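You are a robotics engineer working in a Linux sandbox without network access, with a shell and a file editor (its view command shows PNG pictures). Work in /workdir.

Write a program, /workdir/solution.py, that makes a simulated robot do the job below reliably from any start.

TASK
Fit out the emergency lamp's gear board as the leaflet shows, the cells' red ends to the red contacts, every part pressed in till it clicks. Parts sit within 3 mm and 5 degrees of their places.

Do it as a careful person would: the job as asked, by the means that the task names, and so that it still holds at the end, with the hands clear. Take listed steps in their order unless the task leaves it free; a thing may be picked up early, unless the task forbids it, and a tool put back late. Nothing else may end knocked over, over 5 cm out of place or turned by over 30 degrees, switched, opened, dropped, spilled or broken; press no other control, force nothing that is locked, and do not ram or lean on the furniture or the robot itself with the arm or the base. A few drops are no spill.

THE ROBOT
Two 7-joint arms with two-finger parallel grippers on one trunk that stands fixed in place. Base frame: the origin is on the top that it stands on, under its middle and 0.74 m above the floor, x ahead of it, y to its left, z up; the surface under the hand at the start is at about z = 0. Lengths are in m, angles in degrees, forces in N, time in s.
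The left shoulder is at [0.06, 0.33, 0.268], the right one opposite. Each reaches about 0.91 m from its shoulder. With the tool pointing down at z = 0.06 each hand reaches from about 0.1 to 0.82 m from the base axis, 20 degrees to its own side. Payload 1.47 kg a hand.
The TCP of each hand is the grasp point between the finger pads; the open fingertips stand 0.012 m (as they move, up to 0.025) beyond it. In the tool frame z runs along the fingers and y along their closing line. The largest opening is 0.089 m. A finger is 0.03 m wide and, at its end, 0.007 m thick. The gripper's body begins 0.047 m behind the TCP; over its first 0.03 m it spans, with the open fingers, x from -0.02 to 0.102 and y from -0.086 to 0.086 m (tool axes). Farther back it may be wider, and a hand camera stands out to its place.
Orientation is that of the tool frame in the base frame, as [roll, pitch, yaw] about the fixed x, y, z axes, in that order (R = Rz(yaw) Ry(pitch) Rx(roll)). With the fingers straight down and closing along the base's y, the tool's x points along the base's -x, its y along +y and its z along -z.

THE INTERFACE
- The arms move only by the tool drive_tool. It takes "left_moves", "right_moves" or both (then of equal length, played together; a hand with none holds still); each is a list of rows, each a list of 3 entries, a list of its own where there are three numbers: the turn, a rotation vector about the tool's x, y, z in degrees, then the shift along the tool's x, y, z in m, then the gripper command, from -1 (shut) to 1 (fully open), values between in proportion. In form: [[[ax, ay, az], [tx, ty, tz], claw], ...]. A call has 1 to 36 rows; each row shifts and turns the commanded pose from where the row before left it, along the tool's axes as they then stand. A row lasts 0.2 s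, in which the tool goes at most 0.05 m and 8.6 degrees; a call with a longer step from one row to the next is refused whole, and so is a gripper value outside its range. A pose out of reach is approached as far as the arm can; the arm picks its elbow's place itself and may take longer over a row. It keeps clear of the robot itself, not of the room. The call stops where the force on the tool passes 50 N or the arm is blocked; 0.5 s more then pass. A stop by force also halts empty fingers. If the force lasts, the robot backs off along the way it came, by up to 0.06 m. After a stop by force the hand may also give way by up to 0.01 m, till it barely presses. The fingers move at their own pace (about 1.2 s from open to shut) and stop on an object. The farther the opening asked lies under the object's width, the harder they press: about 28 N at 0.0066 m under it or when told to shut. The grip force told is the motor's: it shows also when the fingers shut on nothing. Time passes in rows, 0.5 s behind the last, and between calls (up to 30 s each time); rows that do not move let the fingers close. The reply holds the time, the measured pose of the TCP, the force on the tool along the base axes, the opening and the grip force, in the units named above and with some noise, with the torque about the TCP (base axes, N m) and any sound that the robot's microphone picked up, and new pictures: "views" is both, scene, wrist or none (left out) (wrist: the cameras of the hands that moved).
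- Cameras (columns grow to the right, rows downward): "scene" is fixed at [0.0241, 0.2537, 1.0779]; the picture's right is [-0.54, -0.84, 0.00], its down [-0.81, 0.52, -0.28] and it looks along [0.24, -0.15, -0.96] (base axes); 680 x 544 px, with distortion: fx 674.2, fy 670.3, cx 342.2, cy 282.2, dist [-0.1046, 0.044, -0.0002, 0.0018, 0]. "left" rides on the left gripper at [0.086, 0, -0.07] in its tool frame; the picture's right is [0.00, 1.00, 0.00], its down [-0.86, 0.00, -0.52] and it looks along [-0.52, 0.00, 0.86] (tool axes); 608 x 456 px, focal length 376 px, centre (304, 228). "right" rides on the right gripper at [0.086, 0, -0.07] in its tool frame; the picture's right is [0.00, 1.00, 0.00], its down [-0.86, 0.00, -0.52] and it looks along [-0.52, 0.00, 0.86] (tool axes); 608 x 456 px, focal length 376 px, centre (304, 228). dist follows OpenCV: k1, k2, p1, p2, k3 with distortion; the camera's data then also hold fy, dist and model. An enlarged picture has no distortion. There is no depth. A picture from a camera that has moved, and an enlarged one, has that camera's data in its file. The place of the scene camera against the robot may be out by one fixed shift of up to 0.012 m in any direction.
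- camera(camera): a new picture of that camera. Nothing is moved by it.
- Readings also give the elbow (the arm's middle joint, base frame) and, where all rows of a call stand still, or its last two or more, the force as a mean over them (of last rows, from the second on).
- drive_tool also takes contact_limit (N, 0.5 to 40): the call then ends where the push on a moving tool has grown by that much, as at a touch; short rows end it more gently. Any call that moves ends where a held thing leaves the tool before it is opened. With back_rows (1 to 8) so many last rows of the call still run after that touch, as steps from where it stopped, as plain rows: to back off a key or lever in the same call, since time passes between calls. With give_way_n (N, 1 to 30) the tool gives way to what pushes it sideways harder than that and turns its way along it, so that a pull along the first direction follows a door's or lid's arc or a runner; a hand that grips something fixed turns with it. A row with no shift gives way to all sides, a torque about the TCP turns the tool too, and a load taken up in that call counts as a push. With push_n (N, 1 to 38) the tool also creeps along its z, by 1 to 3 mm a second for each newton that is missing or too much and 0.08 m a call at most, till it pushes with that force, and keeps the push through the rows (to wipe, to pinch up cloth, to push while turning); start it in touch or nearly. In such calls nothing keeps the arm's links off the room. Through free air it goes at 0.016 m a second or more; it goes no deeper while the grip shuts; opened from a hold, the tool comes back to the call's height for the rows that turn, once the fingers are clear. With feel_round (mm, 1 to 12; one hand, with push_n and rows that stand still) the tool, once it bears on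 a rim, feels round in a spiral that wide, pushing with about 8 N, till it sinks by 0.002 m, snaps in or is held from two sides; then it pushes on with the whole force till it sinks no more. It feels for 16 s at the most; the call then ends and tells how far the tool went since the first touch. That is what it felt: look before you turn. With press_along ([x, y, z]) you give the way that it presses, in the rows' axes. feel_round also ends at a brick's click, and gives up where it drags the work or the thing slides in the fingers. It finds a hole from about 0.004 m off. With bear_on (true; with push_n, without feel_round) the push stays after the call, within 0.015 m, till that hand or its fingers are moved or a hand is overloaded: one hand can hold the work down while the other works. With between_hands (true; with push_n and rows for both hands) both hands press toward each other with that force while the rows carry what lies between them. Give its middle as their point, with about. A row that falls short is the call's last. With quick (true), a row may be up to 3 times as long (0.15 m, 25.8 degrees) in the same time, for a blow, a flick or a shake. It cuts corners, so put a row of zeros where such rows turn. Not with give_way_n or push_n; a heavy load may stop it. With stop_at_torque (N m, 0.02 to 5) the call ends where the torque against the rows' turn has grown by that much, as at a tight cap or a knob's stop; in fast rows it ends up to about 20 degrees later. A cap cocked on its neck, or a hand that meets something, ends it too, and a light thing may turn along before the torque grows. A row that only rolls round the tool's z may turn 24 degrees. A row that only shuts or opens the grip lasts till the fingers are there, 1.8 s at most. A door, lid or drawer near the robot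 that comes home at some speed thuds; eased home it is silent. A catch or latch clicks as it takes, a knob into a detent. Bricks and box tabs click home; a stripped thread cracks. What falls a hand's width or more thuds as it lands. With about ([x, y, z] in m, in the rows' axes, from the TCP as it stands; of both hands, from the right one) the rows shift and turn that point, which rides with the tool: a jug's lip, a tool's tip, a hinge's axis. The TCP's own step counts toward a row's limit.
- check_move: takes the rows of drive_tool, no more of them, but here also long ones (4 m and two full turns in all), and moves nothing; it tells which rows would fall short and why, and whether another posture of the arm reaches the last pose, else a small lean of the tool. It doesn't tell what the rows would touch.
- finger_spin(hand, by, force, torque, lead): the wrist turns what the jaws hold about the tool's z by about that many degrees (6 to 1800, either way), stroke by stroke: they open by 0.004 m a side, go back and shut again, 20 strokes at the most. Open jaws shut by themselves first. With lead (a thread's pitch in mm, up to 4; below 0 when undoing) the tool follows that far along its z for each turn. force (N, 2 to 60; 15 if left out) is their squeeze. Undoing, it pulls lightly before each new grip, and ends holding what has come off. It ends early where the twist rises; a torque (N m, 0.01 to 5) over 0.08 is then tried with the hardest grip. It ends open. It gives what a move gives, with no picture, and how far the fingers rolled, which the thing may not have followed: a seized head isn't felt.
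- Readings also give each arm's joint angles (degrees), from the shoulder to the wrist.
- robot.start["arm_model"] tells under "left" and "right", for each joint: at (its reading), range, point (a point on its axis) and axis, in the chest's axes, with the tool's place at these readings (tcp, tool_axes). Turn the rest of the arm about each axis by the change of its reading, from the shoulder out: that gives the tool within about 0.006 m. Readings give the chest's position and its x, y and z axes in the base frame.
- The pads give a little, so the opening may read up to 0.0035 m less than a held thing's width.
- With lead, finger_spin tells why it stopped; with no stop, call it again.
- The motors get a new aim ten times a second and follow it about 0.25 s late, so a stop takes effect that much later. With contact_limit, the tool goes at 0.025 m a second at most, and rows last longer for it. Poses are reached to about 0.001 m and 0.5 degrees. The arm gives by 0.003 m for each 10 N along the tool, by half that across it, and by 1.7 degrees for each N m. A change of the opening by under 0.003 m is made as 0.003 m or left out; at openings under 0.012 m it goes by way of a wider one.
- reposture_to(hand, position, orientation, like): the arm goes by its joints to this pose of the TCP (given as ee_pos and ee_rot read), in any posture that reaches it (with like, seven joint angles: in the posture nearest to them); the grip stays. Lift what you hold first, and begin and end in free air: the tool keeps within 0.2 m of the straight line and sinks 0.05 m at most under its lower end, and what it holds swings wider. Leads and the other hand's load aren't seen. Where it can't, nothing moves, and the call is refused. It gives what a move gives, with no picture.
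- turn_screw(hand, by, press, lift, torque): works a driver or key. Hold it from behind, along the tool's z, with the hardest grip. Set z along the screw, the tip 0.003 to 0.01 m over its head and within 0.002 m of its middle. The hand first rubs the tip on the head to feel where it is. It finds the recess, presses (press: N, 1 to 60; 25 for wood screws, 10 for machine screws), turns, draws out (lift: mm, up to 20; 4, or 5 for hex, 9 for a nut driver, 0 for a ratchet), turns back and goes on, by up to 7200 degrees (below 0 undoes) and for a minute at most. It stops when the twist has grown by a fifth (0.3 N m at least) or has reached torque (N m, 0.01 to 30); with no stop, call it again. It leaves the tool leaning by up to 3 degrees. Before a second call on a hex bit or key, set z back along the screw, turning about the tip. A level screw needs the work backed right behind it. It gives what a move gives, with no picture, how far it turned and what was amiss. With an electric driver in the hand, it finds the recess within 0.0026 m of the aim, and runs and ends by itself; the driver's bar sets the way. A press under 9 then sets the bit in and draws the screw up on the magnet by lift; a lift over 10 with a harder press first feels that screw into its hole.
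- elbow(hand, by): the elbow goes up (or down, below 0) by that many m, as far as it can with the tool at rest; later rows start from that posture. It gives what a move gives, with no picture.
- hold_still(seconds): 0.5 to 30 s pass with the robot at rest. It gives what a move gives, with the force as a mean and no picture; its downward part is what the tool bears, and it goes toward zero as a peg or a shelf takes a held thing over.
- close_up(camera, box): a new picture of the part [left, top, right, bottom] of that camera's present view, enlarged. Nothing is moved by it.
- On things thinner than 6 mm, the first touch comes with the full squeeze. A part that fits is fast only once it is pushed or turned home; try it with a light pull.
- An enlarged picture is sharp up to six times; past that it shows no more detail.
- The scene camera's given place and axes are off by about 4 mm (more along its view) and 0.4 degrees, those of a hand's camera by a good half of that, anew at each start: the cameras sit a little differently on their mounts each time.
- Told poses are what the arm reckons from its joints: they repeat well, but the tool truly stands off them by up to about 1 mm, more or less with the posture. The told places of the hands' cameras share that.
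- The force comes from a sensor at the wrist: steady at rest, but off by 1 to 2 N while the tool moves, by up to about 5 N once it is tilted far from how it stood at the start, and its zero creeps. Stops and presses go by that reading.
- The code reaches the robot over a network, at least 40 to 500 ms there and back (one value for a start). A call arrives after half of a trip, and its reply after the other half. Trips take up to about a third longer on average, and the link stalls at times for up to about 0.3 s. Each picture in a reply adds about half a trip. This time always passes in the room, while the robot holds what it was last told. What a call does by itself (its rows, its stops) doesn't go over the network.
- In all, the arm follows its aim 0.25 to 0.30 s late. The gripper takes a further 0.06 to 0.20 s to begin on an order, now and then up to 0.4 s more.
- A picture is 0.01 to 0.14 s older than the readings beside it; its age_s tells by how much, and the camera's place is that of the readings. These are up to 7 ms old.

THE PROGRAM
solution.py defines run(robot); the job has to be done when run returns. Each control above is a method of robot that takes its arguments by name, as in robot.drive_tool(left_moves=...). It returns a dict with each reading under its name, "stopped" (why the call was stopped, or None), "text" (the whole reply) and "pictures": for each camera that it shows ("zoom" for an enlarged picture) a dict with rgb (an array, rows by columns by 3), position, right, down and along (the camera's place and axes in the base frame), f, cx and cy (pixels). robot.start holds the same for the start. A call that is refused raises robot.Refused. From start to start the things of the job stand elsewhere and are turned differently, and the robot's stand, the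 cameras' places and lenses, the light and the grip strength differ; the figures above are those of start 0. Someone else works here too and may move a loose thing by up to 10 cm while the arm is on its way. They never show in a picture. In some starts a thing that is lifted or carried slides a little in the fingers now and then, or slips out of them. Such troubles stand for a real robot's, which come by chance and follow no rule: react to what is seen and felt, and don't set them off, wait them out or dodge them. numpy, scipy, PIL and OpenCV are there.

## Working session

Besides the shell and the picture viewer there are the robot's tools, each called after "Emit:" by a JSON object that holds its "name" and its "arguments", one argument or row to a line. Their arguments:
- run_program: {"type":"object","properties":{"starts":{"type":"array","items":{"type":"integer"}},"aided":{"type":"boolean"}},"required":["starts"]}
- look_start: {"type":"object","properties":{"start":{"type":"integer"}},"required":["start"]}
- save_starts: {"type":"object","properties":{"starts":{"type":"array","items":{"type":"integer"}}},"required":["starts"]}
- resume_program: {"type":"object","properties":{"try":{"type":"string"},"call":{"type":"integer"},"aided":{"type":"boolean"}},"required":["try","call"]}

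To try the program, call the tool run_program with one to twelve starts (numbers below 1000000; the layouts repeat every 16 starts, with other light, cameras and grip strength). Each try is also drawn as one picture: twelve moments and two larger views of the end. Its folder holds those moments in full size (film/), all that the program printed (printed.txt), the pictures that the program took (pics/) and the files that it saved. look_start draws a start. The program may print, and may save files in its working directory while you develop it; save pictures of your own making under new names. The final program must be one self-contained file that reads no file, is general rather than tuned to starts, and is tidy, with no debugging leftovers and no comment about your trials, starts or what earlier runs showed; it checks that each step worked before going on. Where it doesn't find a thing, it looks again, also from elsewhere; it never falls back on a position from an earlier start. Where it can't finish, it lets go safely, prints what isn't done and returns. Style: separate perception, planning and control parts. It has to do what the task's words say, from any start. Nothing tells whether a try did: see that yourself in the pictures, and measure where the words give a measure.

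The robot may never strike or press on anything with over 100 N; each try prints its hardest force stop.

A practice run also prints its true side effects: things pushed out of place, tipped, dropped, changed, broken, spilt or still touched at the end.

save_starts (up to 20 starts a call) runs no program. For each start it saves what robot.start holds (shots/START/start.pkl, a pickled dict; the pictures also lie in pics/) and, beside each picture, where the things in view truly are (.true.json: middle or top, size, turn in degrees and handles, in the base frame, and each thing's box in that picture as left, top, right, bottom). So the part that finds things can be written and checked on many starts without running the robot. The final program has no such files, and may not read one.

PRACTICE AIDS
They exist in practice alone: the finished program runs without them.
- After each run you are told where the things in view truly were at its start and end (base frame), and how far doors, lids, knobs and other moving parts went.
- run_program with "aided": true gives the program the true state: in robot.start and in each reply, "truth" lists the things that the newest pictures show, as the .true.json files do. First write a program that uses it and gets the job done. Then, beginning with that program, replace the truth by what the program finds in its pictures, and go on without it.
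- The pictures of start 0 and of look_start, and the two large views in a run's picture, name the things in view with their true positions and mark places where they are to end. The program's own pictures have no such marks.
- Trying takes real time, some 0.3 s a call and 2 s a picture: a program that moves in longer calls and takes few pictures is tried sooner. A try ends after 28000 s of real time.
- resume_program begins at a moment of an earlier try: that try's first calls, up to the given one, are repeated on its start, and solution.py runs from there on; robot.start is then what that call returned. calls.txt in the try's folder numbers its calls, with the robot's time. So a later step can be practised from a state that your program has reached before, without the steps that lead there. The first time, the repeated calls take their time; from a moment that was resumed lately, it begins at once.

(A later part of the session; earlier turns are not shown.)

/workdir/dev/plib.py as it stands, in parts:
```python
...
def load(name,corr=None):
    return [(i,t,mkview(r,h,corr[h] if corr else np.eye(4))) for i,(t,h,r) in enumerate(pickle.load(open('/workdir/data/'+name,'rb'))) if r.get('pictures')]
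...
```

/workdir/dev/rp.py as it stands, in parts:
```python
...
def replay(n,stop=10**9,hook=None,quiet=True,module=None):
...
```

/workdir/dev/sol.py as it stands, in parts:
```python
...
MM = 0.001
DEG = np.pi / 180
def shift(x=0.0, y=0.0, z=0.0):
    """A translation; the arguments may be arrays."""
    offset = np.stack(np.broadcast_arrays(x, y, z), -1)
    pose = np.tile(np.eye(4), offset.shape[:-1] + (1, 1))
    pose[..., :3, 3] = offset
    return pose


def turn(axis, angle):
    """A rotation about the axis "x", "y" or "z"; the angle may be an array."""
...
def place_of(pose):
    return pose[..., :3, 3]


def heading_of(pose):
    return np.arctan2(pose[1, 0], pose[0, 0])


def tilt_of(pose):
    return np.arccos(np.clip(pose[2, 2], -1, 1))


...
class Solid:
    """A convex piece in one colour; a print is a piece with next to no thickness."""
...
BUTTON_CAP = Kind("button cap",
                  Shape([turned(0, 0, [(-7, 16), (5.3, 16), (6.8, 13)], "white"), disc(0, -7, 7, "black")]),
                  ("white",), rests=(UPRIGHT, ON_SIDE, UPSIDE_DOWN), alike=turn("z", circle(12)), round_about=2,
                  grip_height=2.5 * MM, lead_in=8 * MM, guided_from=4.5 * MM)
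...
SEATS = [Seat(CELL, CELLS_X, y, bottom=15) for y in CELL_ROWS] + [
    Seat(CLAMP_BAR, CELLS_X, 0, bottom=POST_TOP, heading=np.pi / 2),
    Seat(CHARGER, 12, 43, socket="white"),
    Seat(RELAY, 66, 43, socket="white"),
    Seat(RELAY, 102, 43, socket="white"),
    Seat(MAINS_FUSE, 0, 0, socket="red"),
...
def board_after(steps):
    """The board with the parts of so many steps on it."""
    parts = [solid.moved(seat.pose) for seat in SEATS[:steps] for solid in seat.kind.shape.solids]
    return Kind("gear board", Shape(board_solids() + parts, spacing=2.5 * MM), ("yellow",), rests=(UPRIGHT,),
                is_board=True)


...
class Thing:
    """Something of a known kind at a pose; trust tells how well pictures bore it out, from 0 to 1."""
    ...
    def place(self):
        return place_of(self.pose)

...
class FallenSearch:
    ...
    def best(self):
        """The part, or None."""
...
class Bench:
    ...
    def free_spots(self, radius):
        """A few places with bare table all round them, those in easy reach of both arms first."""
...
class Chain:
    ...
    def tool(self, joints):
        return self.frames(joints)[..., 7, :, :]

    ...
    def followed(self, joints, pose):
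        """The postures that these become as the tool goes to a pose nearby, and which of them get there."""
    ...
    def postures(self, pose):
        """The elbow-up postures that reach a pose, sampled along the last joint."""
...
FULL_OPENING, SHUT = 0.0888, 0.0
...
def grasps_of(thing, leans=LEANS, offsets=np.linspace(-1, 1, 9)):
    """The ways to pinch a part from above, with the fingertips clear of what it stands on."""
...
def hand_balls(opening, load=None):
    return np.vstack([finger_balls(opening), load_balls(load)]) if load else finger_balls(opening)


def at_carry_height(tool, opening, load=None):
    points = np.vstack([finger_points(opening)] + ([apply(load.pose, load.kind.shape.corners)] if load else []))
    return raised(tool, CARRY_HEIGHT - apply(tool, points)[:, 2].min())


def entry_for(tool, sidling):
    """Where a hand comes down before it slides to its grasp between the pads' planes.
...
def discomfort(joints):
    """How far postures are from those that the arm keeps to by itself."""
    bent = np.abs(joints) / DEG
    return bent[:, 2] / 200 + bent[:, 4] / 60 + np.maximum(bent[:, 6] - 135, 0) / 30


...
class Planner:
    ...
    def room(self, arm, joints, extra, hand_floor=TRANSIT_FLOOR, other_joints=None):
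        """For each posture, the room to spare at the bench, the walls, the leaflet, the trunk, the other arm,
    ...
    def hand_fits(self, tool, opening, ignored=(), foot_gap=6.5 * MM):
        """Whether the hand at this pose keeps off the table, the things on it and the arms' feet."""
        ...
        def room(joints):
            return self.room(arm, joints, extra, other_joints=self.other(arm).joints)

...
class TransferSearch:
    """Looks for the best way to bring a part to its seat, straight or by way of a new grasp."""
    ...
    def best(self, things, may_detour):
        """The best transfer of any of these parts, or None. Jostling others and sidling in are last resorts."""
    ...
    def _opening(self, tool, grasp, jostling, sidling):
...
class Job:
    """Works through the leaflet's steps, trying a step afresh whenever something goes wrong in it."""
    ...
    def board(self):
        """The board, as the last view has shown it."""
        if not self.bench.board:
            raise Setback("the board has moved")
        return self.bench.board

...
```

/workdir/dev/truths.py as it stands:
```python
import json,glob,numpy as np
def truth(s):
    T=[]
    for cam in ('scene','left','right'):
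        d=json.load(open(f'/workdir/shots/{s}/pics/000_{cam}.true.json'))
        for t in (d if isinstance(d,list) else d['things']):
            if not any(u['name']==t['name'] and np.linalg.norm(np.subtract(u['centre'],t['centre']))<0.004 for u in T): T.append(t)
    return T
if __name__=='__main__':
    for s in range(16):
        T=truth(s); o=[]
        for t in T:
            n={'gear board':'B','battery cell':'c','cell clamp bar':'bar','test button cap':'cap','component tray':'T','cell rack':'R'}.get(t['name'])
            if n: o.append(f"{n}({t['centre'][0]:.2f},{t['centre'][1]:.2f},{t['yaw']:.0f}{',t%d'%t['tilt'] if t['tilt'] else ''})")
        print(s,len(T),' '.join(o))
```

View /workdir/runs/032_start27/film.png

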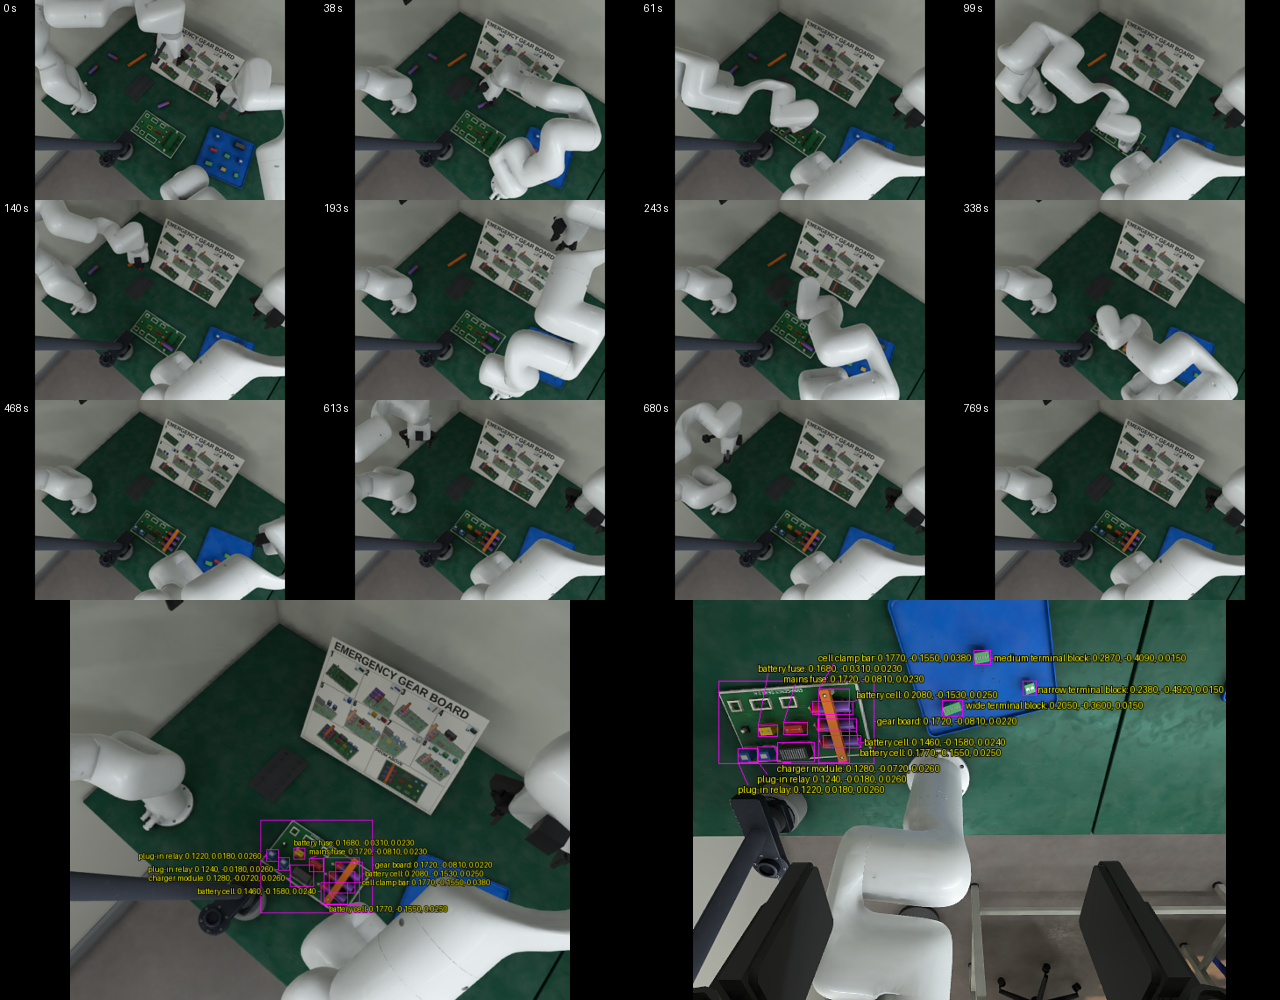

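```bash
cd /workdir/dev && cat rp.py; cat ../src/35_bench.py; python t8.py 11 27 2>&1 | grep -i -A1 "start\|button"
```

```text
"""replay helpers: rp.views(run, calls) re-runs the recorded version and keeps each fit's (call, view, before, after, others)"""
import sys,io,importlib,rec,pickle,cv2,numpy as np
sys.path.insert(0,'/workdir/dev')
def replay(n,stop=10**9,hook=None,quiet=True,module=None):
    sol=importlib.import_module(module or open(rec.folder(n)+'/printed.txt').readline().split()[1])
    R=rec.Replay(n,stop); sol.NOTE=R; job=sol.Job(R); fits=[]
    old=sol.fit
    def fit(views,thing,lee,reach,others=(),*aa,**k):
        r=old(views,thing,lee,reach,others,*aa,**k); fits.append((len(R.log)-1,views[-1],thing,r,list(others))); del fits[:-400]; return r
    sol.fit=fit
    if hook: hook(sol,job,R)
    if quiet: sys.stdout=io.StringIO()
    try: job.run()
    except rec.End as e: pass
    sys.stdout=sys.__stdout__; sol.fit=old
    return sol,job,fits
def draw(sol,v,things,sc=1.5,others=()):
    im=v.image[:,:,::-1].clip(0,255).astype(np.uint8).copy(); im[~v.free]=im[~v.free]//2+np.uint8([40,0,40])
    im=cv2.resize(im,None,fx=sc,fy=sc,interpolation=cv2.INTER_CUBIC)
    for t in things:
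        idx=sol.visible_edges(v,t.kind.shape,t.pose,[o for o in list(others)+list(things) if o is not t])
        if len(idx):
            m,d,_=sol.edge_misfit(v,t.kind.shape,t.pose,idx,0.001)
            for u,ok in zip((v.project(sol.apply(t.pose,t.kind.shape.edges[idx,0]))+0.5)*sc-0.5,abs(m)<3*d):
                cv2.circle(im,(int(u[0]*16),int(u[1]*16)),20,(0,255,255) if ok else (255,0,255),-1,cv2.LINE_AA,4)
        u=v.project(t.place)*sc
        cv2.putText(im,f'{t.kind.name[:8]} {t.trust:.2f}',(int(u[0])+10,int(u[1])-10),0,0.5,(255,255,255),1)
    return im
def sheet(ims,cols,name='a'):
    ims=list(ims)
    while len(ims)%cols: ims.append(ims[0]*0)
    cv2.imwrite(f'/workdir/pics/{name}.png',np.vstack([np.hstack(ims[i:i+cols]) for i in range(0,len(ims),cols)]))
# =============================================================================
# Perception: what is known of the bench
# =============================================================================

MAP_STEP, MAP_CORNER = 5 * MM, np.array([-0.1, -0.8])
MAP = np.stack(np.meshgrid(np.arange(200), np.arange(340), 0, indexing="ij"), -1)[:, :, 0] * MAP_STEP
MAP[..., :2] += MAP_CORNER
WORK_AREA = np.array([[-0.03, -0.62], [0.66, 0.72]])
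SEARCH_GRID = MAP[::5, ::5].reshape(-1, 3)
FOOT_RADIUS = 0.068
SHARP_RANGE = 0.42  # the farthest distance at which small parts can be told apart

# Until the leaflet has been seen, all the room in which it may stand is kept clear.
LEAFLET_ZONE = Solid(apply(shift(0.44), LEAFLET.corners * [1.3, 1.7, 1]))


def map_values(grid, points):
    index = np.rint((points[..., :2] - MAP_CORNER) / MAP_STEP).astype(int).clip(0, np.array(grid.shape) - 1)
    return grid[index[..., 0], index[..., 1]]


def nearness(place, spread):
    """For each point of the search grid, 1 at the place, falling off round it."""
    return np.exp(-norm((SEARCH_GRID - place) / spread) ** 2)


def behind_balls(balls, eye, points):
    """Which points have a ball between them and the eye."""
    rays, centres = unit(points - eye), balls[:, :3] - eye
    along = (rays @ centres.T).clip(0, norm(points - eye)[:, None])
    return (norm(centres) ** 2 - 2 * along * (rays @ centres.T) + along ** 2 < balls[:, 3] ** 2).any(1)


class LeafletFinder:
    """Sums up, over the views, how well each pose of the leaflet puts its pale face on the edge of the table's green."""

    def __init__(self):
        x, y, heading = np.meshgrid(np.arange(0.38, 0.6, 5 * MM), np.arange(-0.25, 0.25, 5 * MM), np.arange(-10, 11, 2))
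        self.places = np.c_[x.ravel(), y.ravel(), heading.ravel() * DEG]
        self.votes = np.zeros((len(self.places), 3))  # for its lower edge and its two ends

    def _rim(self, inset):
        """For each pose, points so far inside the face's lower edge (14 of them) and its ends (4 each)."""
        lower = [(inset, y) for y in np.linspace(-0.95, 0.95, 14) * LEAFLET_HALF_WIDTH]
        ends = [(up, side * (LEAFLET_HALF_WIDTH - inset)) for side in (-1, 1) for up in (0.015, 0.03, 0.045, 0.06)]
        x, y, heading = self.places.T
        return apply(shift(x, y) @ turn("z", heading), [up * LEAFLET_SLOPE + [0, y, 0] for up, y in lower + ends])

    def take_in(self, view):
        """The leaflet, once its lower edge and one of its ends have shown."""
        inner, outer = view.project(self._rim(6 * MM)), view.project(self._rim(-6 * MM))
        shown = view.read(view.free, inner) & view.read(view.free, outer)
        borne_out = view.read(view.masks["white"], inner) & view.read(view.masks["green"], outer)
        self.votes += np.add.reduceat(shown * np.where(borne_out, 1, -0.5), [0, 14, 18], axis=1)
        scores = self.votes.sum(1)
        best = scores > scores.max() - 1
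        lower, *ends = self.votes[best].mean(0)
        x, y, heading = self.places[best].mean(0)
        return LEAFLET.moved(shift(x, y) @ turn("z", heading)) if lower >= 8 and max(ends) >= 3 else None


class Bench:
    """The board, the loose parts, the leaflet and the walls, as the views so far have shown them."""

    def __init__(self, feet):
        self.feet = np.array(feet)[:, :2]                # where the robot stands on the table
        self.steps_done = 0
        self.board, self.loose, self.leaflet = None, [], LEAFLET_ZONE
        self.missing = None                              # the part last missed, as it was last known
        self.astray = set()                              # kinds of which one may lie on its side
        self.mirages = []                                # what looked like a part from afar, but not from close by
        self.walls = np.array([0.65, 0.50])              # the room is free at least up to this x and y
        self.table, self.bare = np.zeros((2, *MAP.shape[:2]), bool)
        self.leaflet_finder = LeafletFinder()
        self.unsearched = np.ones(len(SEARCH_GRID))

    @property
    def leaflet_seen(self):
        return self.leaflet is not LEAFLET_ZONE

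    @property
    def kinds_left(self):
        return list(dict.fromkeys(seat.kind for seat in SEATS[self.steps_done:]))

    def parts(self, kind):
        return [thing for thing in self.loose if thing.kind is kind]

    def may_lie_at(self, points):
        """Where a thing can lie at all."""
        inside = ((points[..., :2] > WORK_AREA[0]) & (points[..., :2] < WORK_AREA[1])).all(-1)
        off_robot = norm(points[..., None, :2] - self.feet).min(-1) > FOOT_RADIUS
        return inside & off_robot & (self.leaflet.distance(points + [0, 0, 0.02]) > 0)

    def things_besides(self, *things):
        return [other for other in [self.board] + self.loose if other and other not in things]

    def lies_in(self, seat, thing):
        """Whether a part lies so in its seat that a push takes it home."""
        home = upright_over(self.board.pose @ seat.pose, thing)
        offset = thing.place - place_of(home)
        return norm(offset[:2]) < 2 * MM and offset[2] < seat.kind.guided_from and gap_between(home, thing.pose)[1] < 5 * DEG

    def take_in(self, view, robot_balls, busy_with=()):
        """Brings everything up to date with a whole picture; while a part is in work, only the board."""
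        view.block_where(lambda eye, points: behind_balls(robot_balls, eye, points))
        if self.steps_done == 0 or not self.leaflet_seen:
            self.leaflet = self.leaflet_finder.take_in(view) or self.leaflet
        view.block_where(lambda eye, points: self.leaflet.entry(eye, points, inset=-6 * MM) < 1)
        self._chart(view)
        self._track_board(view, busy_with)
        if not busy_with:
            self._track_parts(view)
            self._mark_searched(view)

    def _chart(self, view):
        pixels, near = view.project(MAP), norm(MAP - view.eye) < 0.6
        green, tray = (view.read(large_patches(view.masks[colour] & view.free, 12000), pixels) & near
                       for colour in ("green", TRAY_COLOUR))
        self.bare = np.where(view.read(view.free, pixels) & near, green, self.bare)
        self.table |= green | tray
        for axis in (0, 1):
            spanned = np.flatnonzero(self.table.sum(1 - axis) > 20)
            self.walls[axis] = np.max(MAP_CORNER[axis] + spanned * MAP_STEP, initial=self.walls[axis])

    def _track_board(self, view, others):
        if self.board:
            if view.share_shown(self.board) < (0.15 if others else 0.4):
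                return
            board = board_in(view, self.board, others)
            if board:
                self.board = board
                return
            note("board lost", view.share_shown(self.board))
            self.lose_board()
        found = detect(view, (board_after(self.steps_done),), others, wanted=self.may_lie_at)
        self.board = found[0] if found and found[0].trust > 0.5 else None
        if self.board:
            self.loose = [thing for thing in self.loose if self.board.distance(thing.place) > 25 * MM]

    def _track_parts(self, view):
        def well_shown(thing):
            return view.share_shown(thing) > 0.9 and view.depth(thing.place) < SHARP_RANGE

        board = [self.board] if self.board else []
        expected = [thing for thing in self.loose if well_shown(thing)]
        for thing in expected:
            thing.trust /= 2
        for thing in detect(view, self.kinds_left, board, expected, self.may_lie_at, self.astray):
            if any(thing.overlaps(mirage) and thing.trust < mirage.trust + 0.15 for mirage in self.mirages):
                continue
            rivals = [other for other in self.loose + board if thing.overlaps(other)]
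            if not rivals or well_shown(thing) and self.board not in rivals:
                self.loose = [other for other in self.loose if other not in rivals] + [thing]
        self.loose = [thing for thing in self.loose if thing.trust > 0.3 and self.may_lie_at(thing.place)]

    def _mark_searched(self, view):
        pixels, near = view.project(SEARCH_GRID), view.depth(SEARCH_GRID) < SHARP_RANGE
        inner = cv2.erode(view.free.astype(np.uint8), np.ones((41, 41), np.uint8), borderValue=0) > 0
        self.unsearched[view.read(np.ones_like(view.free), pixels) & near] *= 0.6
        self.unsearched[view.read(inner, pixels) & near] *= 0.05

    def worth_searching(self):
        return self.unsearched * self.may_lie_at(SEARCH_GRID) * (SEARCH_GRID[:, :2] < self.walls + 0.1).all(1)

    def search_again(self, place):
        """Makes the whole bench worth another look, most of all round this place."""
        self.unsearched = 0.3 + 5 * nearness(place, 0.13)

    def lose_board(self):
        """Notes that the board is no longer where it was."""
        self.search_again(self.board.place)
        self.board = None

    def remove(self, thing):
        self.loose = [other for other in self.loose if other.kind is not thing.kind or not other.overlaps(thing)]

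    def give_up(self, thing):
        """Notes that a part is no longer where it was."""
        self.remove(thing)
        self.missing = thing
        self.astray.add(thing.kind)
        self.search_again(thing.place)

    def take_in_fallen(self, views, lost):
        """The part that views from several sides show near where one was lost, or None."""
        fallen = FallenSearch(views, lost, self.things_besides()).best()
        if fallen:
            self.loose = [thing for thing in self.loose if not thing.overlaps(fallen)] + [fallen]
        return fallen

    def note_step_done(self):
        self.steps_done += 1
        self.missing, self.mirages = None, []
        self.board = replace(self.board, kind=board_after(self.steps_done))
        self.loose = [thing for thing in self.loose if thing.kind in self.kinds_left]

    def is_clear(self, points, gap, ignored=()):
        """Whether all the points keep this far from the things on the bench."""
        return all(norm(points - thing.place).min() > gap + thing.kind.shape.radius or thing.distance(points).min() > gap
                   for thing in self.things_besides(*ignored))

    def free_spots(self, radius):
        """A few places with bare table all round them, those in easy reach of both arms first."""
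        room = ndimage.distance_transform_edt(self.bare, MAP_STEP)
        spots = SEARCH_GRID[(map_values(room, SEARCH_GRID) > radius) & (np.abs(SEARCH_GRID[:, 0] - 0.3) < 0.17)]
        spots = [spot for spot in spots if self.may_lie_at(spot) and self.is_clear(spot[None] + [0, 0, 5 * MM], radius)]
        chosen = []
        for spot in sorted(spots, key=lambda spot: norm(spot - [0.35, 0, 0]) - 2 * min(map_values(room, spot), 0.09)):
            if len(chosen) < 4 and all(norm(spot - other) > 0.07 for other in chosen):
                chosen.append(spot)
        return chosen


start 11 0.8 [0.73 0.5 ] True None [('cell', np.float64(1.0)), ('clamp ', np.float64(0.84)), ('charge', np.float64(0.93)), ('relay', np.float64(0.92)), ('relay', np.float64(0.71))]
  park left 1 0.0
--
start 27 1.1 [0.725 0.5  ] True None [('cell', np.float64(0.89)), ('clamp ', np.float64(0.84)), ('relay', np.float64(0.89)), ('medium', np.float64(0.84)), ('relay', np.float64(0.81)), ('charge', np.float64(0.75))]
  park left 1 0.0
--
   button cap left  seat False lean   60 gcost 6.1 cost 10.5 op 73 t 2.9 0.1 routes 2 2 [ 63  47 -79 146  21  90 138] [114  50 -51 104 -11  78 127] SIDLE [151. 408.  29.] 0.12
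      staged [0.35  0.    0.007]
   button cap left  seat True lean    0 gcost 1.3 cost 2.1 op 14 t 0.2 0.1 routes 2 1 [ 51   6  -2 134   0  40 108] [ 76 -13  -5 155  -2  37 107] 
   medium ter right seat True lean    0 gcost 0.5 cost 1.5 op 14 t 0.1 0.0 routes 1 1 [-20 -35   1 172   1  43  60] [ 57 -20   2 162   1  38 -36] 
```

```bash
cd /workdir/dev && cat > _a.py <<'E'
import rp, pickle, numpy as np, time
np.set_printoptions(precision=4,suppress=True,linewidth=200)
t0=time.time()
sol,job,fits=rp.replay('32.27',stop=396)
print(time.time()-t0)
b=job.bench
print(b.steps_done,b.walls,[(t.kind.name,t.place.round(4),round(t.trust,2), sol.tilt_of(t.pose)) for t in b.loose], b.missing and b.missing.place, [a.refused for a in job.arms])
print(b.free_spots(0.035))
for a in job.arms: a.robot=None
b.leaflet_finder=None
pickle.dump(dict(bare=b.bare,walls=b.walls,leaflet=b.leaflet.corners,board=b.board.pose,loose=[(t.kind.name,t.pose,t.trust) for t in b.loose],missing=b.missing and b.missing.pose,joints=[a.joints for a in job.arms]),open('/workdir/data/case27.pkl','wb'))
E
python _a.py
```

```text
50.120845317840576
9 [0.725 0.525] [('wide terminal block', array([ 0.2049, -0.361 ,  0.0158]), np.float64(0.9), np.float64(0.008272237310988617)), ('medium terminal block', array([ 0.2865, -0.4082,  0.016 ]), np.float64(0.93), np.float64(0.007887215919574475)), ('narrow terminal block', array([ 0.2386, -0.4923,  0.0146]), np.float64(0.88), np.float64(0.004317713078449167))] [0.1386 0.4054 0.0073] [[], []]
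[array([ 0.325, -0.075,  0.   ]), array([0.375, 0.025, 0.   ]), array([ 0.375, -0.125,  0.   ]), array([0.325, 0.075, 0.   ])]
```

```bash
cd /workdir/dev && cat > t23.py <<'E'
from plib import *
class R:
    def __init__(s,n): s.start=pickle.load(open(f'/workdir/shots/{n}/start.pkl','rb'))
C=pickle.load(open('/workdir/data/case27.pkl','rb'))
job=Job(R(27)); P=job.planner; b=job.bench
b.steps_done=9; b.bare=C['bare']; b.leaflet=Solid(C['leaflet']); b.board=Thing(board_after(9),C['board'],1)
for a in job.arms: a.joints=P.parked[a]; a.pose=a.chain.tool(a.joints)
cap=Thing(BUTTON_CAP,C['missing'],1); b.loose=[cap]
for w in (0.525,0.53,0.54,0.56,0.6):
    b.walls=np.array([0.725,w]); t0=time.time()
    tr=TransferSearch(P,SEATS[9]).best([cap],True)
    print(w,round(time.time()-t0,1),tr and (tr.arm.side,tr.to_seat,tr.grasp.lean/DEG,round(tr.cost,1),tr.opening,(tr.over_part/DEG).round(),heading_of(tr.grasp.pose)/DEG))
    if tr: print(P.room(tr.arm,tr.over_part[None],hand_balls(tr.opening)))
E
python t23.py; python - <<'E'
import json,glob
for s in (11,27):
    for f in glob.glob(f'/workdir/shots/{s}/pics/*scene*.true.json'):
        for t in json.load(open(f)) if isinstance(json.load(open(f)),list) else json.load(open(f))['things']: print(s,t['name'],t.get('centre'))
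    break
E
```

```text
0.525 1.5 None
0.53 1.5 None
0.54 1.4 None
0.56 1.4 None
0.6 1.4 None
11 gear board [0.172, -0.081, 0.022]
11 charger module [0.365, -0.431, 0.019]
11 plug-in relay [0.337, -0.32, 0.019]
11 plug-in relay [0.304, -0.473, 0.019]
11 mains fuse [0.272, -0.343, 0.016]
11 battery fuse [0.224, -0.429, 0.016]
11 narrow terminal block [0.238, -0.492, 0.015]
11 medium terminal block [0.287, -0.409, 0.015]
11 wide terminal block [0.205, -0.36, 0.015]
11 battery cell [0.227, 0.436, 0.009]
11 battery cell [0.36, 0.408, 0.009]
11 battery cell [0.309, -0.005, 0.009]
11 cell clamp bar [0.433, 0.287, 0.005]
11 leaflet [0.548, -0.009, 0.133]
11 cell rack [0.31, 0.165, 0.005]
11 component tray [0.286, -0.405, 0.006]
```

```bash
cd /workdir && ls runs/032_start27/film runs/032_start27 | head -40; python - <<'E'
import cv2,glob,numpy as np
fs=sorted(glob.glob('/workdir/runs/032_start27/pics/*.png'),key=lambda f:int(f.split('/')[-1].split('_')[0]))
print(len(fs)); sel=fs[-22:][::4][:6]
print(sel)
ims=[cv2.resize(cv2.imread(f),(608,456)) for f in sel]
cv2.imwrite('/workdir/pics/a.png',np.vstack([np.hstack(ims[:3]),np.hstack(ims[3:6])]))
E
```

```text
runs/032_start27:
calls.txt
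film
film.png
notes.txt
pics
printed.txt
rec.pkl
solution.py

runs/032_start27/film:
00_0s.png
01_38s.png
02_61s.png
03_99s.png
04_140s.png
05_193s.png
06_243s.png
07_338s.png
08_468s.png
09_613s.png
10_680s.png
11_769s.png
101
['/workdir/runs/032_start27/pics/461_left.png', '/workdir/runs/032_start27/pics/473_left.png', '/workdir/runs/032_start27/pics/481_left.png', '/workdir/runs/032_start27/pics/491_left.png', '/workdir/runs/032_start27/pics/505_left.png', '/workdir/runs/032_start27/pics/517_left.png']
```

```bash
cd /workdir/dev && cat >> t23.py <<'E'
b.walls=np.array([0.725,0.525])
G=[g for g in grasps_of(cap)]
print(len(G), sorted(set((round(g.lean/DEG)) for g in G)))
S=TransferSearch(P,SEATS[9])
rows=[]
for g in G:
    for sid in (False,True):
        op=S._opening(g.pose,g,False,sid)
        if not op: continue
        for arm in job.arms:
            f=arm.chain.postures(g.pose)
            if not len(f): continue
            ex=hand_balls(op)
            over=at_carry_height(entry_for(g.pose,sid),op)
            up,ok=arm.chain.followed(f,over)
            lo=P.room(arm,f,ex,hand_floor=-1); hi=P.room(arm,up,ex)
            r=np.minimum(lo,hi); r[:,0]=lo[:,0]
            sc=r[:,:6].min(1)-1*(~ok)
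            k=sc.argmax()
            rank=(discomfort(f)<discomfort(f)[k]).sum()
            rows.append((sc[k],arm.side,sid,round(g.lean/DEG),round(heading_of(g.pose)/DEG),round(g.cost,1),rank,len(f),(r[k,:6]*1000).round(),(f[k]/DEG).round()))
rows.sort(key=lambda r:-r[0])
for r in rows[:25]: print(round(r[0]*1000,1),*r[1:])
E
sed -i 's/for w in (0.525,0.53,0.54,0.56,0.6)/for w in ()/' t23.py; python t23.py
```

```text
226 [-30, -15, 0, 15, 30, 45, 60]
-12.6 left False 60 162 8.3 33 70 [ 19.  51.  79.  -1. 170. -13.] [105. 110. -69. 151.  58. 114.  96.]
-13.5 left False 45 162 7.5 36 96 [ 56.  47. 135.  36. 195. -13.] [102.  63. -81. 166.  46.  76. 116.]
-13.7 left False 60 162 8.1 33 70 [ 19.  49.  78.   1. 170. -14.] [104. 110. -69. 150.  58. 115.  96.]
-14.7 left False 45 162 7.2 36 97 [ 56.  45. 132.  38. 194. -15.] [102.  64. -81. 166.  46.  77. 116.]
-49.6 left False 15 -108 5.2 1 3 [ 98. -39. 211. 127. 213. -50.] [-102.  -72.   75.  179.   68.   85.  152.]
-49.6 left False -15 72 5.2 0 3 [ 98. -47. 211. 127. 213. -50.] [-102.  -72.   75.  179.   68.   85.  -28.]
-60.4 right False 15 72 6.0 5 25 [103.   2. 219. 100. -60.  54.] [ 81.  60.   6.  62. -13.  44.  20.]
-61.9 right False 15 72 4.7 1 25 [ 98.   2. 216.  86. -62.  55.] [85. 60. -1. 63. -4. 43. 16.]
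-65.6 right False -15 -108 6.0 0 11 [103.  59. 219.  93. -66.  54.] [  83.   60.    3.   63.   -9.   44. -162.]
-65.7 right False -15 -108 4.7 2 11 [ 98.  59. 216. 105. -66.  54.] [  79.   61.   10.   62.  -17.   44. -158.]
-81.5 left False -30 71 5.7 20 72 [ 82. -81. 213. 170. 366.  -9.] [-13. -33. -59. 175. -25.  58.  32.]
-81.5 left False 30 -109 5.7 8 55 [ 82. -81. 213. 170. 366. -24.] [ -13.  -33.  -59.  175.  -25.   58. -148.]
-81.5 left False -30 71 7.1 20 74 [ 87. -81. 218. 170. 366.  -9.] [-14. -34. -57. 175. -24.  60.  32.]
-81.5 left False 30 -109 7.1 8 57 [ 87. -81. 216. 170. 366. -23.] [ -14.  -34.  -57.  175.  -24.   60. -148.]
-84.5 left False -30 71 5.4 20 72 [ 82. -85. 212. 170. 367.  -6.] [-12. -32. -60. 175. -25.  58.  32.]
-84.5 left False 30 -109 5.4 8 55 [ 82. -85. 212. 170. 367. -21.] [ -12.  -32.  -60.  175.  -25.   58. -148.]
-84.6 left False -30 71 6.8 20 75 [ 87. -85. 214. 171. 367.  -6.] [-13. -34. -58. 174. -25.  60.  32.]
-84.6 left False 30 -109 6.8 8 58 [ 87. -85. 214. 171. 367. -20.] [ -13.  -34.  -58.  174.  -25.   60. -148.]
-87.6 left False -30 71 5.1 18 72 [ 82. -88. 211. 172. 367.  -3.] [-13. -30. -58. 174. -23.  57.  30.]
-87.6 left False 30 -109 5.1 9 55 [ 82. -88. 211. 172. 367. -19.] [ -13.  -30.  -58.  174.  -23.   57. -150.]
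-87.6 left False -30 71 6.6 20 77 [ 87. -88. 213. 171. 368.  -3.] [-12. -33. -59. 174. -25.  59.  32.]
-87.6 left False 30 -109 6.6 8 60 [ 87. -88. 213. 171. 368. -18.] [ -12.  -33.  -59.  174.  -25.   59. -148.]
-90.7 left False -30 71 4.8 18 73 [ 82. -91. 210. 172. 368.   0.] [-11. -30. -59. 173. -23.  57.  30.]
-90.7 left False 30 -109 4.8 9 56 [ 82. -91. 210. 172. 368. -16.] [ -11.  -30.  -59.  173.  -23.   57. -150.]
-93.8 left False -30 71 4.8 18 75 [ 82. -94. 210. 173. 368.   3.] [-10. -29. -60. 173. -23.  57.  30.]
```

```bash
cd /workdir/dev && cat > t24.py <<'E'
from plib import *
class R:
    def __init__(s,n): s.start=pickle.load(open(f'/workdir/shots/{n}/start.pkl','rb'))
C=pickle.load(open('/workdir/data/case27.pkl','rb'))
job=Job(R(27)); P=job.planner; b=job.bench
b.steps_done=9; b.bare=C['bare']; b.leaflet=Solid(C['leaflet']); b.board=Thing(board_after(9),C['board'],1)
for a in job.arms: a.joints=P.parked[a]; a.pose=a.chain.tool(a.joints)
b.walls=np.array([0.725,0.525])
print(job.arms[0].chain.limits/DEG)
rows=[]
for h in (0,10,20):
  cap=Thing(BUTTON_CAP,shift(*place_of(C['missing']))@turn('z',h*DEG),1); b.loose=[cap]
  for g in grasps_of(cap,np.arange(-45,76,7.5)*DEG):
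    if not P.hand_fits(g.pose,g.width,[cap],0.5*MM): continue
    for op,sid in ((g.width+8*MM,False),(g.width+8*MM,True),(0.05,True),(FULL_OPENING,True)):
        if sid and abs(g.lean)<25*DEG: continue
        if not all(P.hand_fits(p,op,[cap]) for p in (g.pose,entry_for(g.pose,sid))): continue
        for arm in job.arms[:1]:
            f=arm.chain.postures(g.pose)
            if not len(f): continue
            ex=hand_balls(op)
            over=at_carry_height(entry_for(g.pose,sid),op)
            up,ok=arm.chain.followed(f,over)
            lo=P.room(arm,f,ex,hand_floor=-1); hi=P.room(arm,up,ex)
            r=np.minimum(lo,hi); r[:,0]=lo[:,0]
            sc=r[:,:6].min(1)-1*(~ok)
            k=sc.argmax()
            rank=(discomfort(f)<discomfort(f)[k]).sum()
            rows.append((sc[k],arm.side,sid,round(op/MM),round(g.lean/DEG),round(heading_of(g.pose)/DEG),round(g.cost,1),rank,len(f),(r[k,:6]*1000).round(),(f[k]/DEG).round()))
rows.sort(key=lambda r:-r[0])
for r in rows[:45]: print(round(r[0]*1000,1),*r[1:])
E
time python t24.py
```

```text
[[-175.  175.]
 [-116.  118.]
 [-175.  175.]
 [  -3.  181.]
 [-175.  175.]
 [ -95.  178.]
 [-175.  175.]]
4.5 left True 24 45 -170 6.6 9 104 [ 56.   7. 170. 178. 319.   4.] [-106.  -41.   96.  161.   31.   70.  138.]
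3.8 left True 24 60 180 6.6 4 81 [ 19.  35. 125. 174. 340.   4.] [ 62.  45. -65. 151.  23.  76. 140.]
3.4 left True 24 -38 10 5.5 48 111 [ 71.  12. 182. 140. 259.   3.] [ 84.  50. -91. 166.  41.  72. -50.]
3.0 left True 24 52 180 6.5 22 102 [ 38.  22. 150. 192. 390.   3.] [ 63.  27. -70. 158.  12.  66. 152.]
2.7 left True 24 52 -170 5.7 11 100 [ 38.   3. 163. 183. 378.   3.] [ 60.  35. -72. 156.  22.  71. 146.]
2.3 left True 24 -30 10 5.0 10 79 [ 83.  17. 188. 154. 362.   2.] [-59. -25.  40. 175.  10.  54. -24.]
2.1 left True 24 52 -170 6.5 10 101 [ 38.   2. 164. 183. 377.   5.] [ 59.  35. -72. 156.  22.  71. 146.]
2.1 left True 24 45 180 6.6 56 103 [ 56.  35. 142.  64. 175.   2.] [ 90. 102. -79. 157.  61. 111. 102.]
1.8 left True 24 45 -170 5.4 2 104 [ 56.   7. 167. 164. 285.   2.] [ 75.  50. -83. 161.  37.  75. 132.]
1.5 left True 24 60 180 6.1 6 80 [ 19.  35. 128. 176. 351.   1.] [ 61.  42. -64. 152.  22.  75. 142.]
1.4 left True 24 60 170 6.6 0 79 [ 19.  44. 102. 174. 296.   1.] [ 73.  48. -66. 153.  25.  75. 136.]
1.2 left True 24 -38 0 5.5 79 109 [ 71.  35. 157.  69. 174.   1.] [ 93.  86. -84. 164.  60.  97. -72.]
0.7 left True 24 -38 10 5.1 13 109 [ 71.  12. 181. 174. 350.   1.] [-83. -22.  67. 169.  13.  59. -26.]
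0.7 left True 24 52 170 6.5 0 103 [ 38.  43. 110. 166. 301.   1.] [ 80.  43. -75. 159.  26.  70. 136.]
0.6 left True 24 38 180 5.5 44 89 [ 71.  35. 157.  76. 176.   1.] [ 93.  82. -84. 165.  58.  93. 110.]
0.6 left True 24 52 180 5.7 28 103 [ 38.  35. 127. 126. 208.   1.] [ 81.  75. -76. 154.  47.  91. 116.]
0.1 left True 24 52 -170 6.2 5 102 [ 38.   3. 150. 166. 289.   0.] [ 68.  56. -75. 155.  37.  81. 130.]
-0.1 left True 24 45 170 6.6 13 102 [ 56.  42. 122. 164. 336.  -0.] [-89. -32.  91. 166.  19.  62. 142.]
-0.2 left True 24 45 180 5.4 10 102 [ 56.  35. 155. 140. 256.  -0.] [ 84.  52. -83. 162.  38.  74. 128.]
-0.3 left True 50 45 -170 6.6 9 104 [ 56.   7. 170. 178. 319.  -0.] [-106.  -41.   96.  161.   31.   70.  138.]
-0.3 left True 24 -30 10 4.6 0 77 [ 83.   5. 191. 182. 374.  -0.] [-43. -22.  20. 176.  -1.  54. -16.]
-0.5 left True 24 60 170 6.1 1 80 [ 19.  44. 102. 171. 284.  -1.] [ 74.  50. -67. 154.  27.  75. 134.]
-0.8 left True 24 60 160 6.6 6 70 [ 19.  54.  70. 185. 315.  -1.] [ 77.  40. -64. 156.  17.  69. 142.]
-0.9 left True 24 45 -170 5.5 0 104 [ 56.   8. 168. 166. 294.  -1.] [ 76.  47. -84. 162.  35.  73. 134.]
-1.0 left True 24 60 -170 6.1 10 81 [ 19.  -1. 166. 180. 368.   4.] [ 50.  40. -62. 150.  21.  76. 146.]
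-1.1 left True 24 38 -170 5.5 13 93 [ 71.  12. 182. 140. 259.  -1.] [ 84.  50. -91. 166.  41.  72. 130.]
-1.1 left True 24 -38 0 5.1 15 108 [ 71.  35. 158. 150. 331.  -1.] [-78. -27.  69. 171.  16.  58. -32.]
-1.2 left True 24 52 170 5.7 3 104 [ 38.  43. 110. 151. 277.  -1.] [ 82.  48. -75. 159.  30.  72. 132.]
-1.2 left True 24 38 180 5.1 23 88 [ 71.  35. 158. 114. 247.  -1.] [ 93.  49. -93. 169.  40.  69. 128.]
-1.4 left True 24 52 160 6.5 19 104 [ 38.  53.  97.  88. 211.  -1.] [ 95.  59. -75. 160.  38.  76. 122.]
-1.6 left True 24 60 -170 6.6 10 81 [ 19.  -2. 166. 180. 368.   6.] [ 50.  40. -62. 150.  21.  76. 146.]
-1.7 left True 24 52 180 6.2 48 104 [ 38.  35. 121.  82. 185.  -2.] [ 87.  98. -76. 153.  56. 109. 104.]
-1.7 left True 50 38 -170 5.5 13 93 [ 71.  12. 182. 141. 260.  -2.] [ 84.  50. -91. 166.  41.  72. 130.]
-1.7 left True 50 -38 10 5.5 48 111 [ 71.  12. 182. 141. 260.  -2.] [ 84.  50. -91. 166.  41.  72. -50.]
-1.9 left True 24 -38 10 4.9 15 109 [ 71.  13. 181. 168. 341.  -2.] [-84. -24.  68. 170.  16.  59. -28.]
-1.9 left True 24 45 170 5.4 30 102 [ 56.  42. 122.  94. 211.  -2.] [ 93.  61. -82. 164.  44.  77. 120.]
-2.2 left True 24 60 160 6.1 10 70 [ 19.  53.  71. 188. 339.  -2.] [ 74.  35. -63. 157.  12.  67. 146.]
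-2.4 left True 24 60 170 6.7 51 79 [ 19.  43.  93.  42. 172.  -2.] [ -86. -104.  109.  149.   55.  112.  100.]
-2.4 left False 24 60 -170 6.6 10 81 [ 19.   2. 166. 180. 368.  -2.] [ 50.  40. -62. 150.  21.  76. 146.]
-2.5 left True 24 45 180 5.5 2 103 [ 56.  35. 155. 148. 278.  -3.] [ 84.  46. -84. 164.  34.  70. 132.]
-2.6 left True 24 -30 0 5.0 6 79 [ 83.   5. 183. 186. 373.  -3.] [-23. -22.   1. 177. -13.  54. -12.]
-2.7 left True 24 52 160 5.7 13 105 [ 38.  52. 100. 155. 305.  -3.] [-91. -38. 104. 163.  21.  65. 138.]
-2.9 left True 24 -30 10 4.5 11 77 [ 83.  18. 194. 142. 349.  -3.] [-60. -28.  42. 176.  12.  55. -26.]
-3.1 left True 24 52 170 6.2 5 105 [ 38.  42. 111. 142. 265.  -3.] [ 84.  50. -75. 160.  32.  73. 130.]
-3.1 left True 24 68 180 6.7 17 65 [ -3.  35.  96. 149. 231.   2.] [ 72.  79. -66. 143.  41.  97. 118.]
real	0m13.059s
user	0m12.020s
sys	0m1.240s
```

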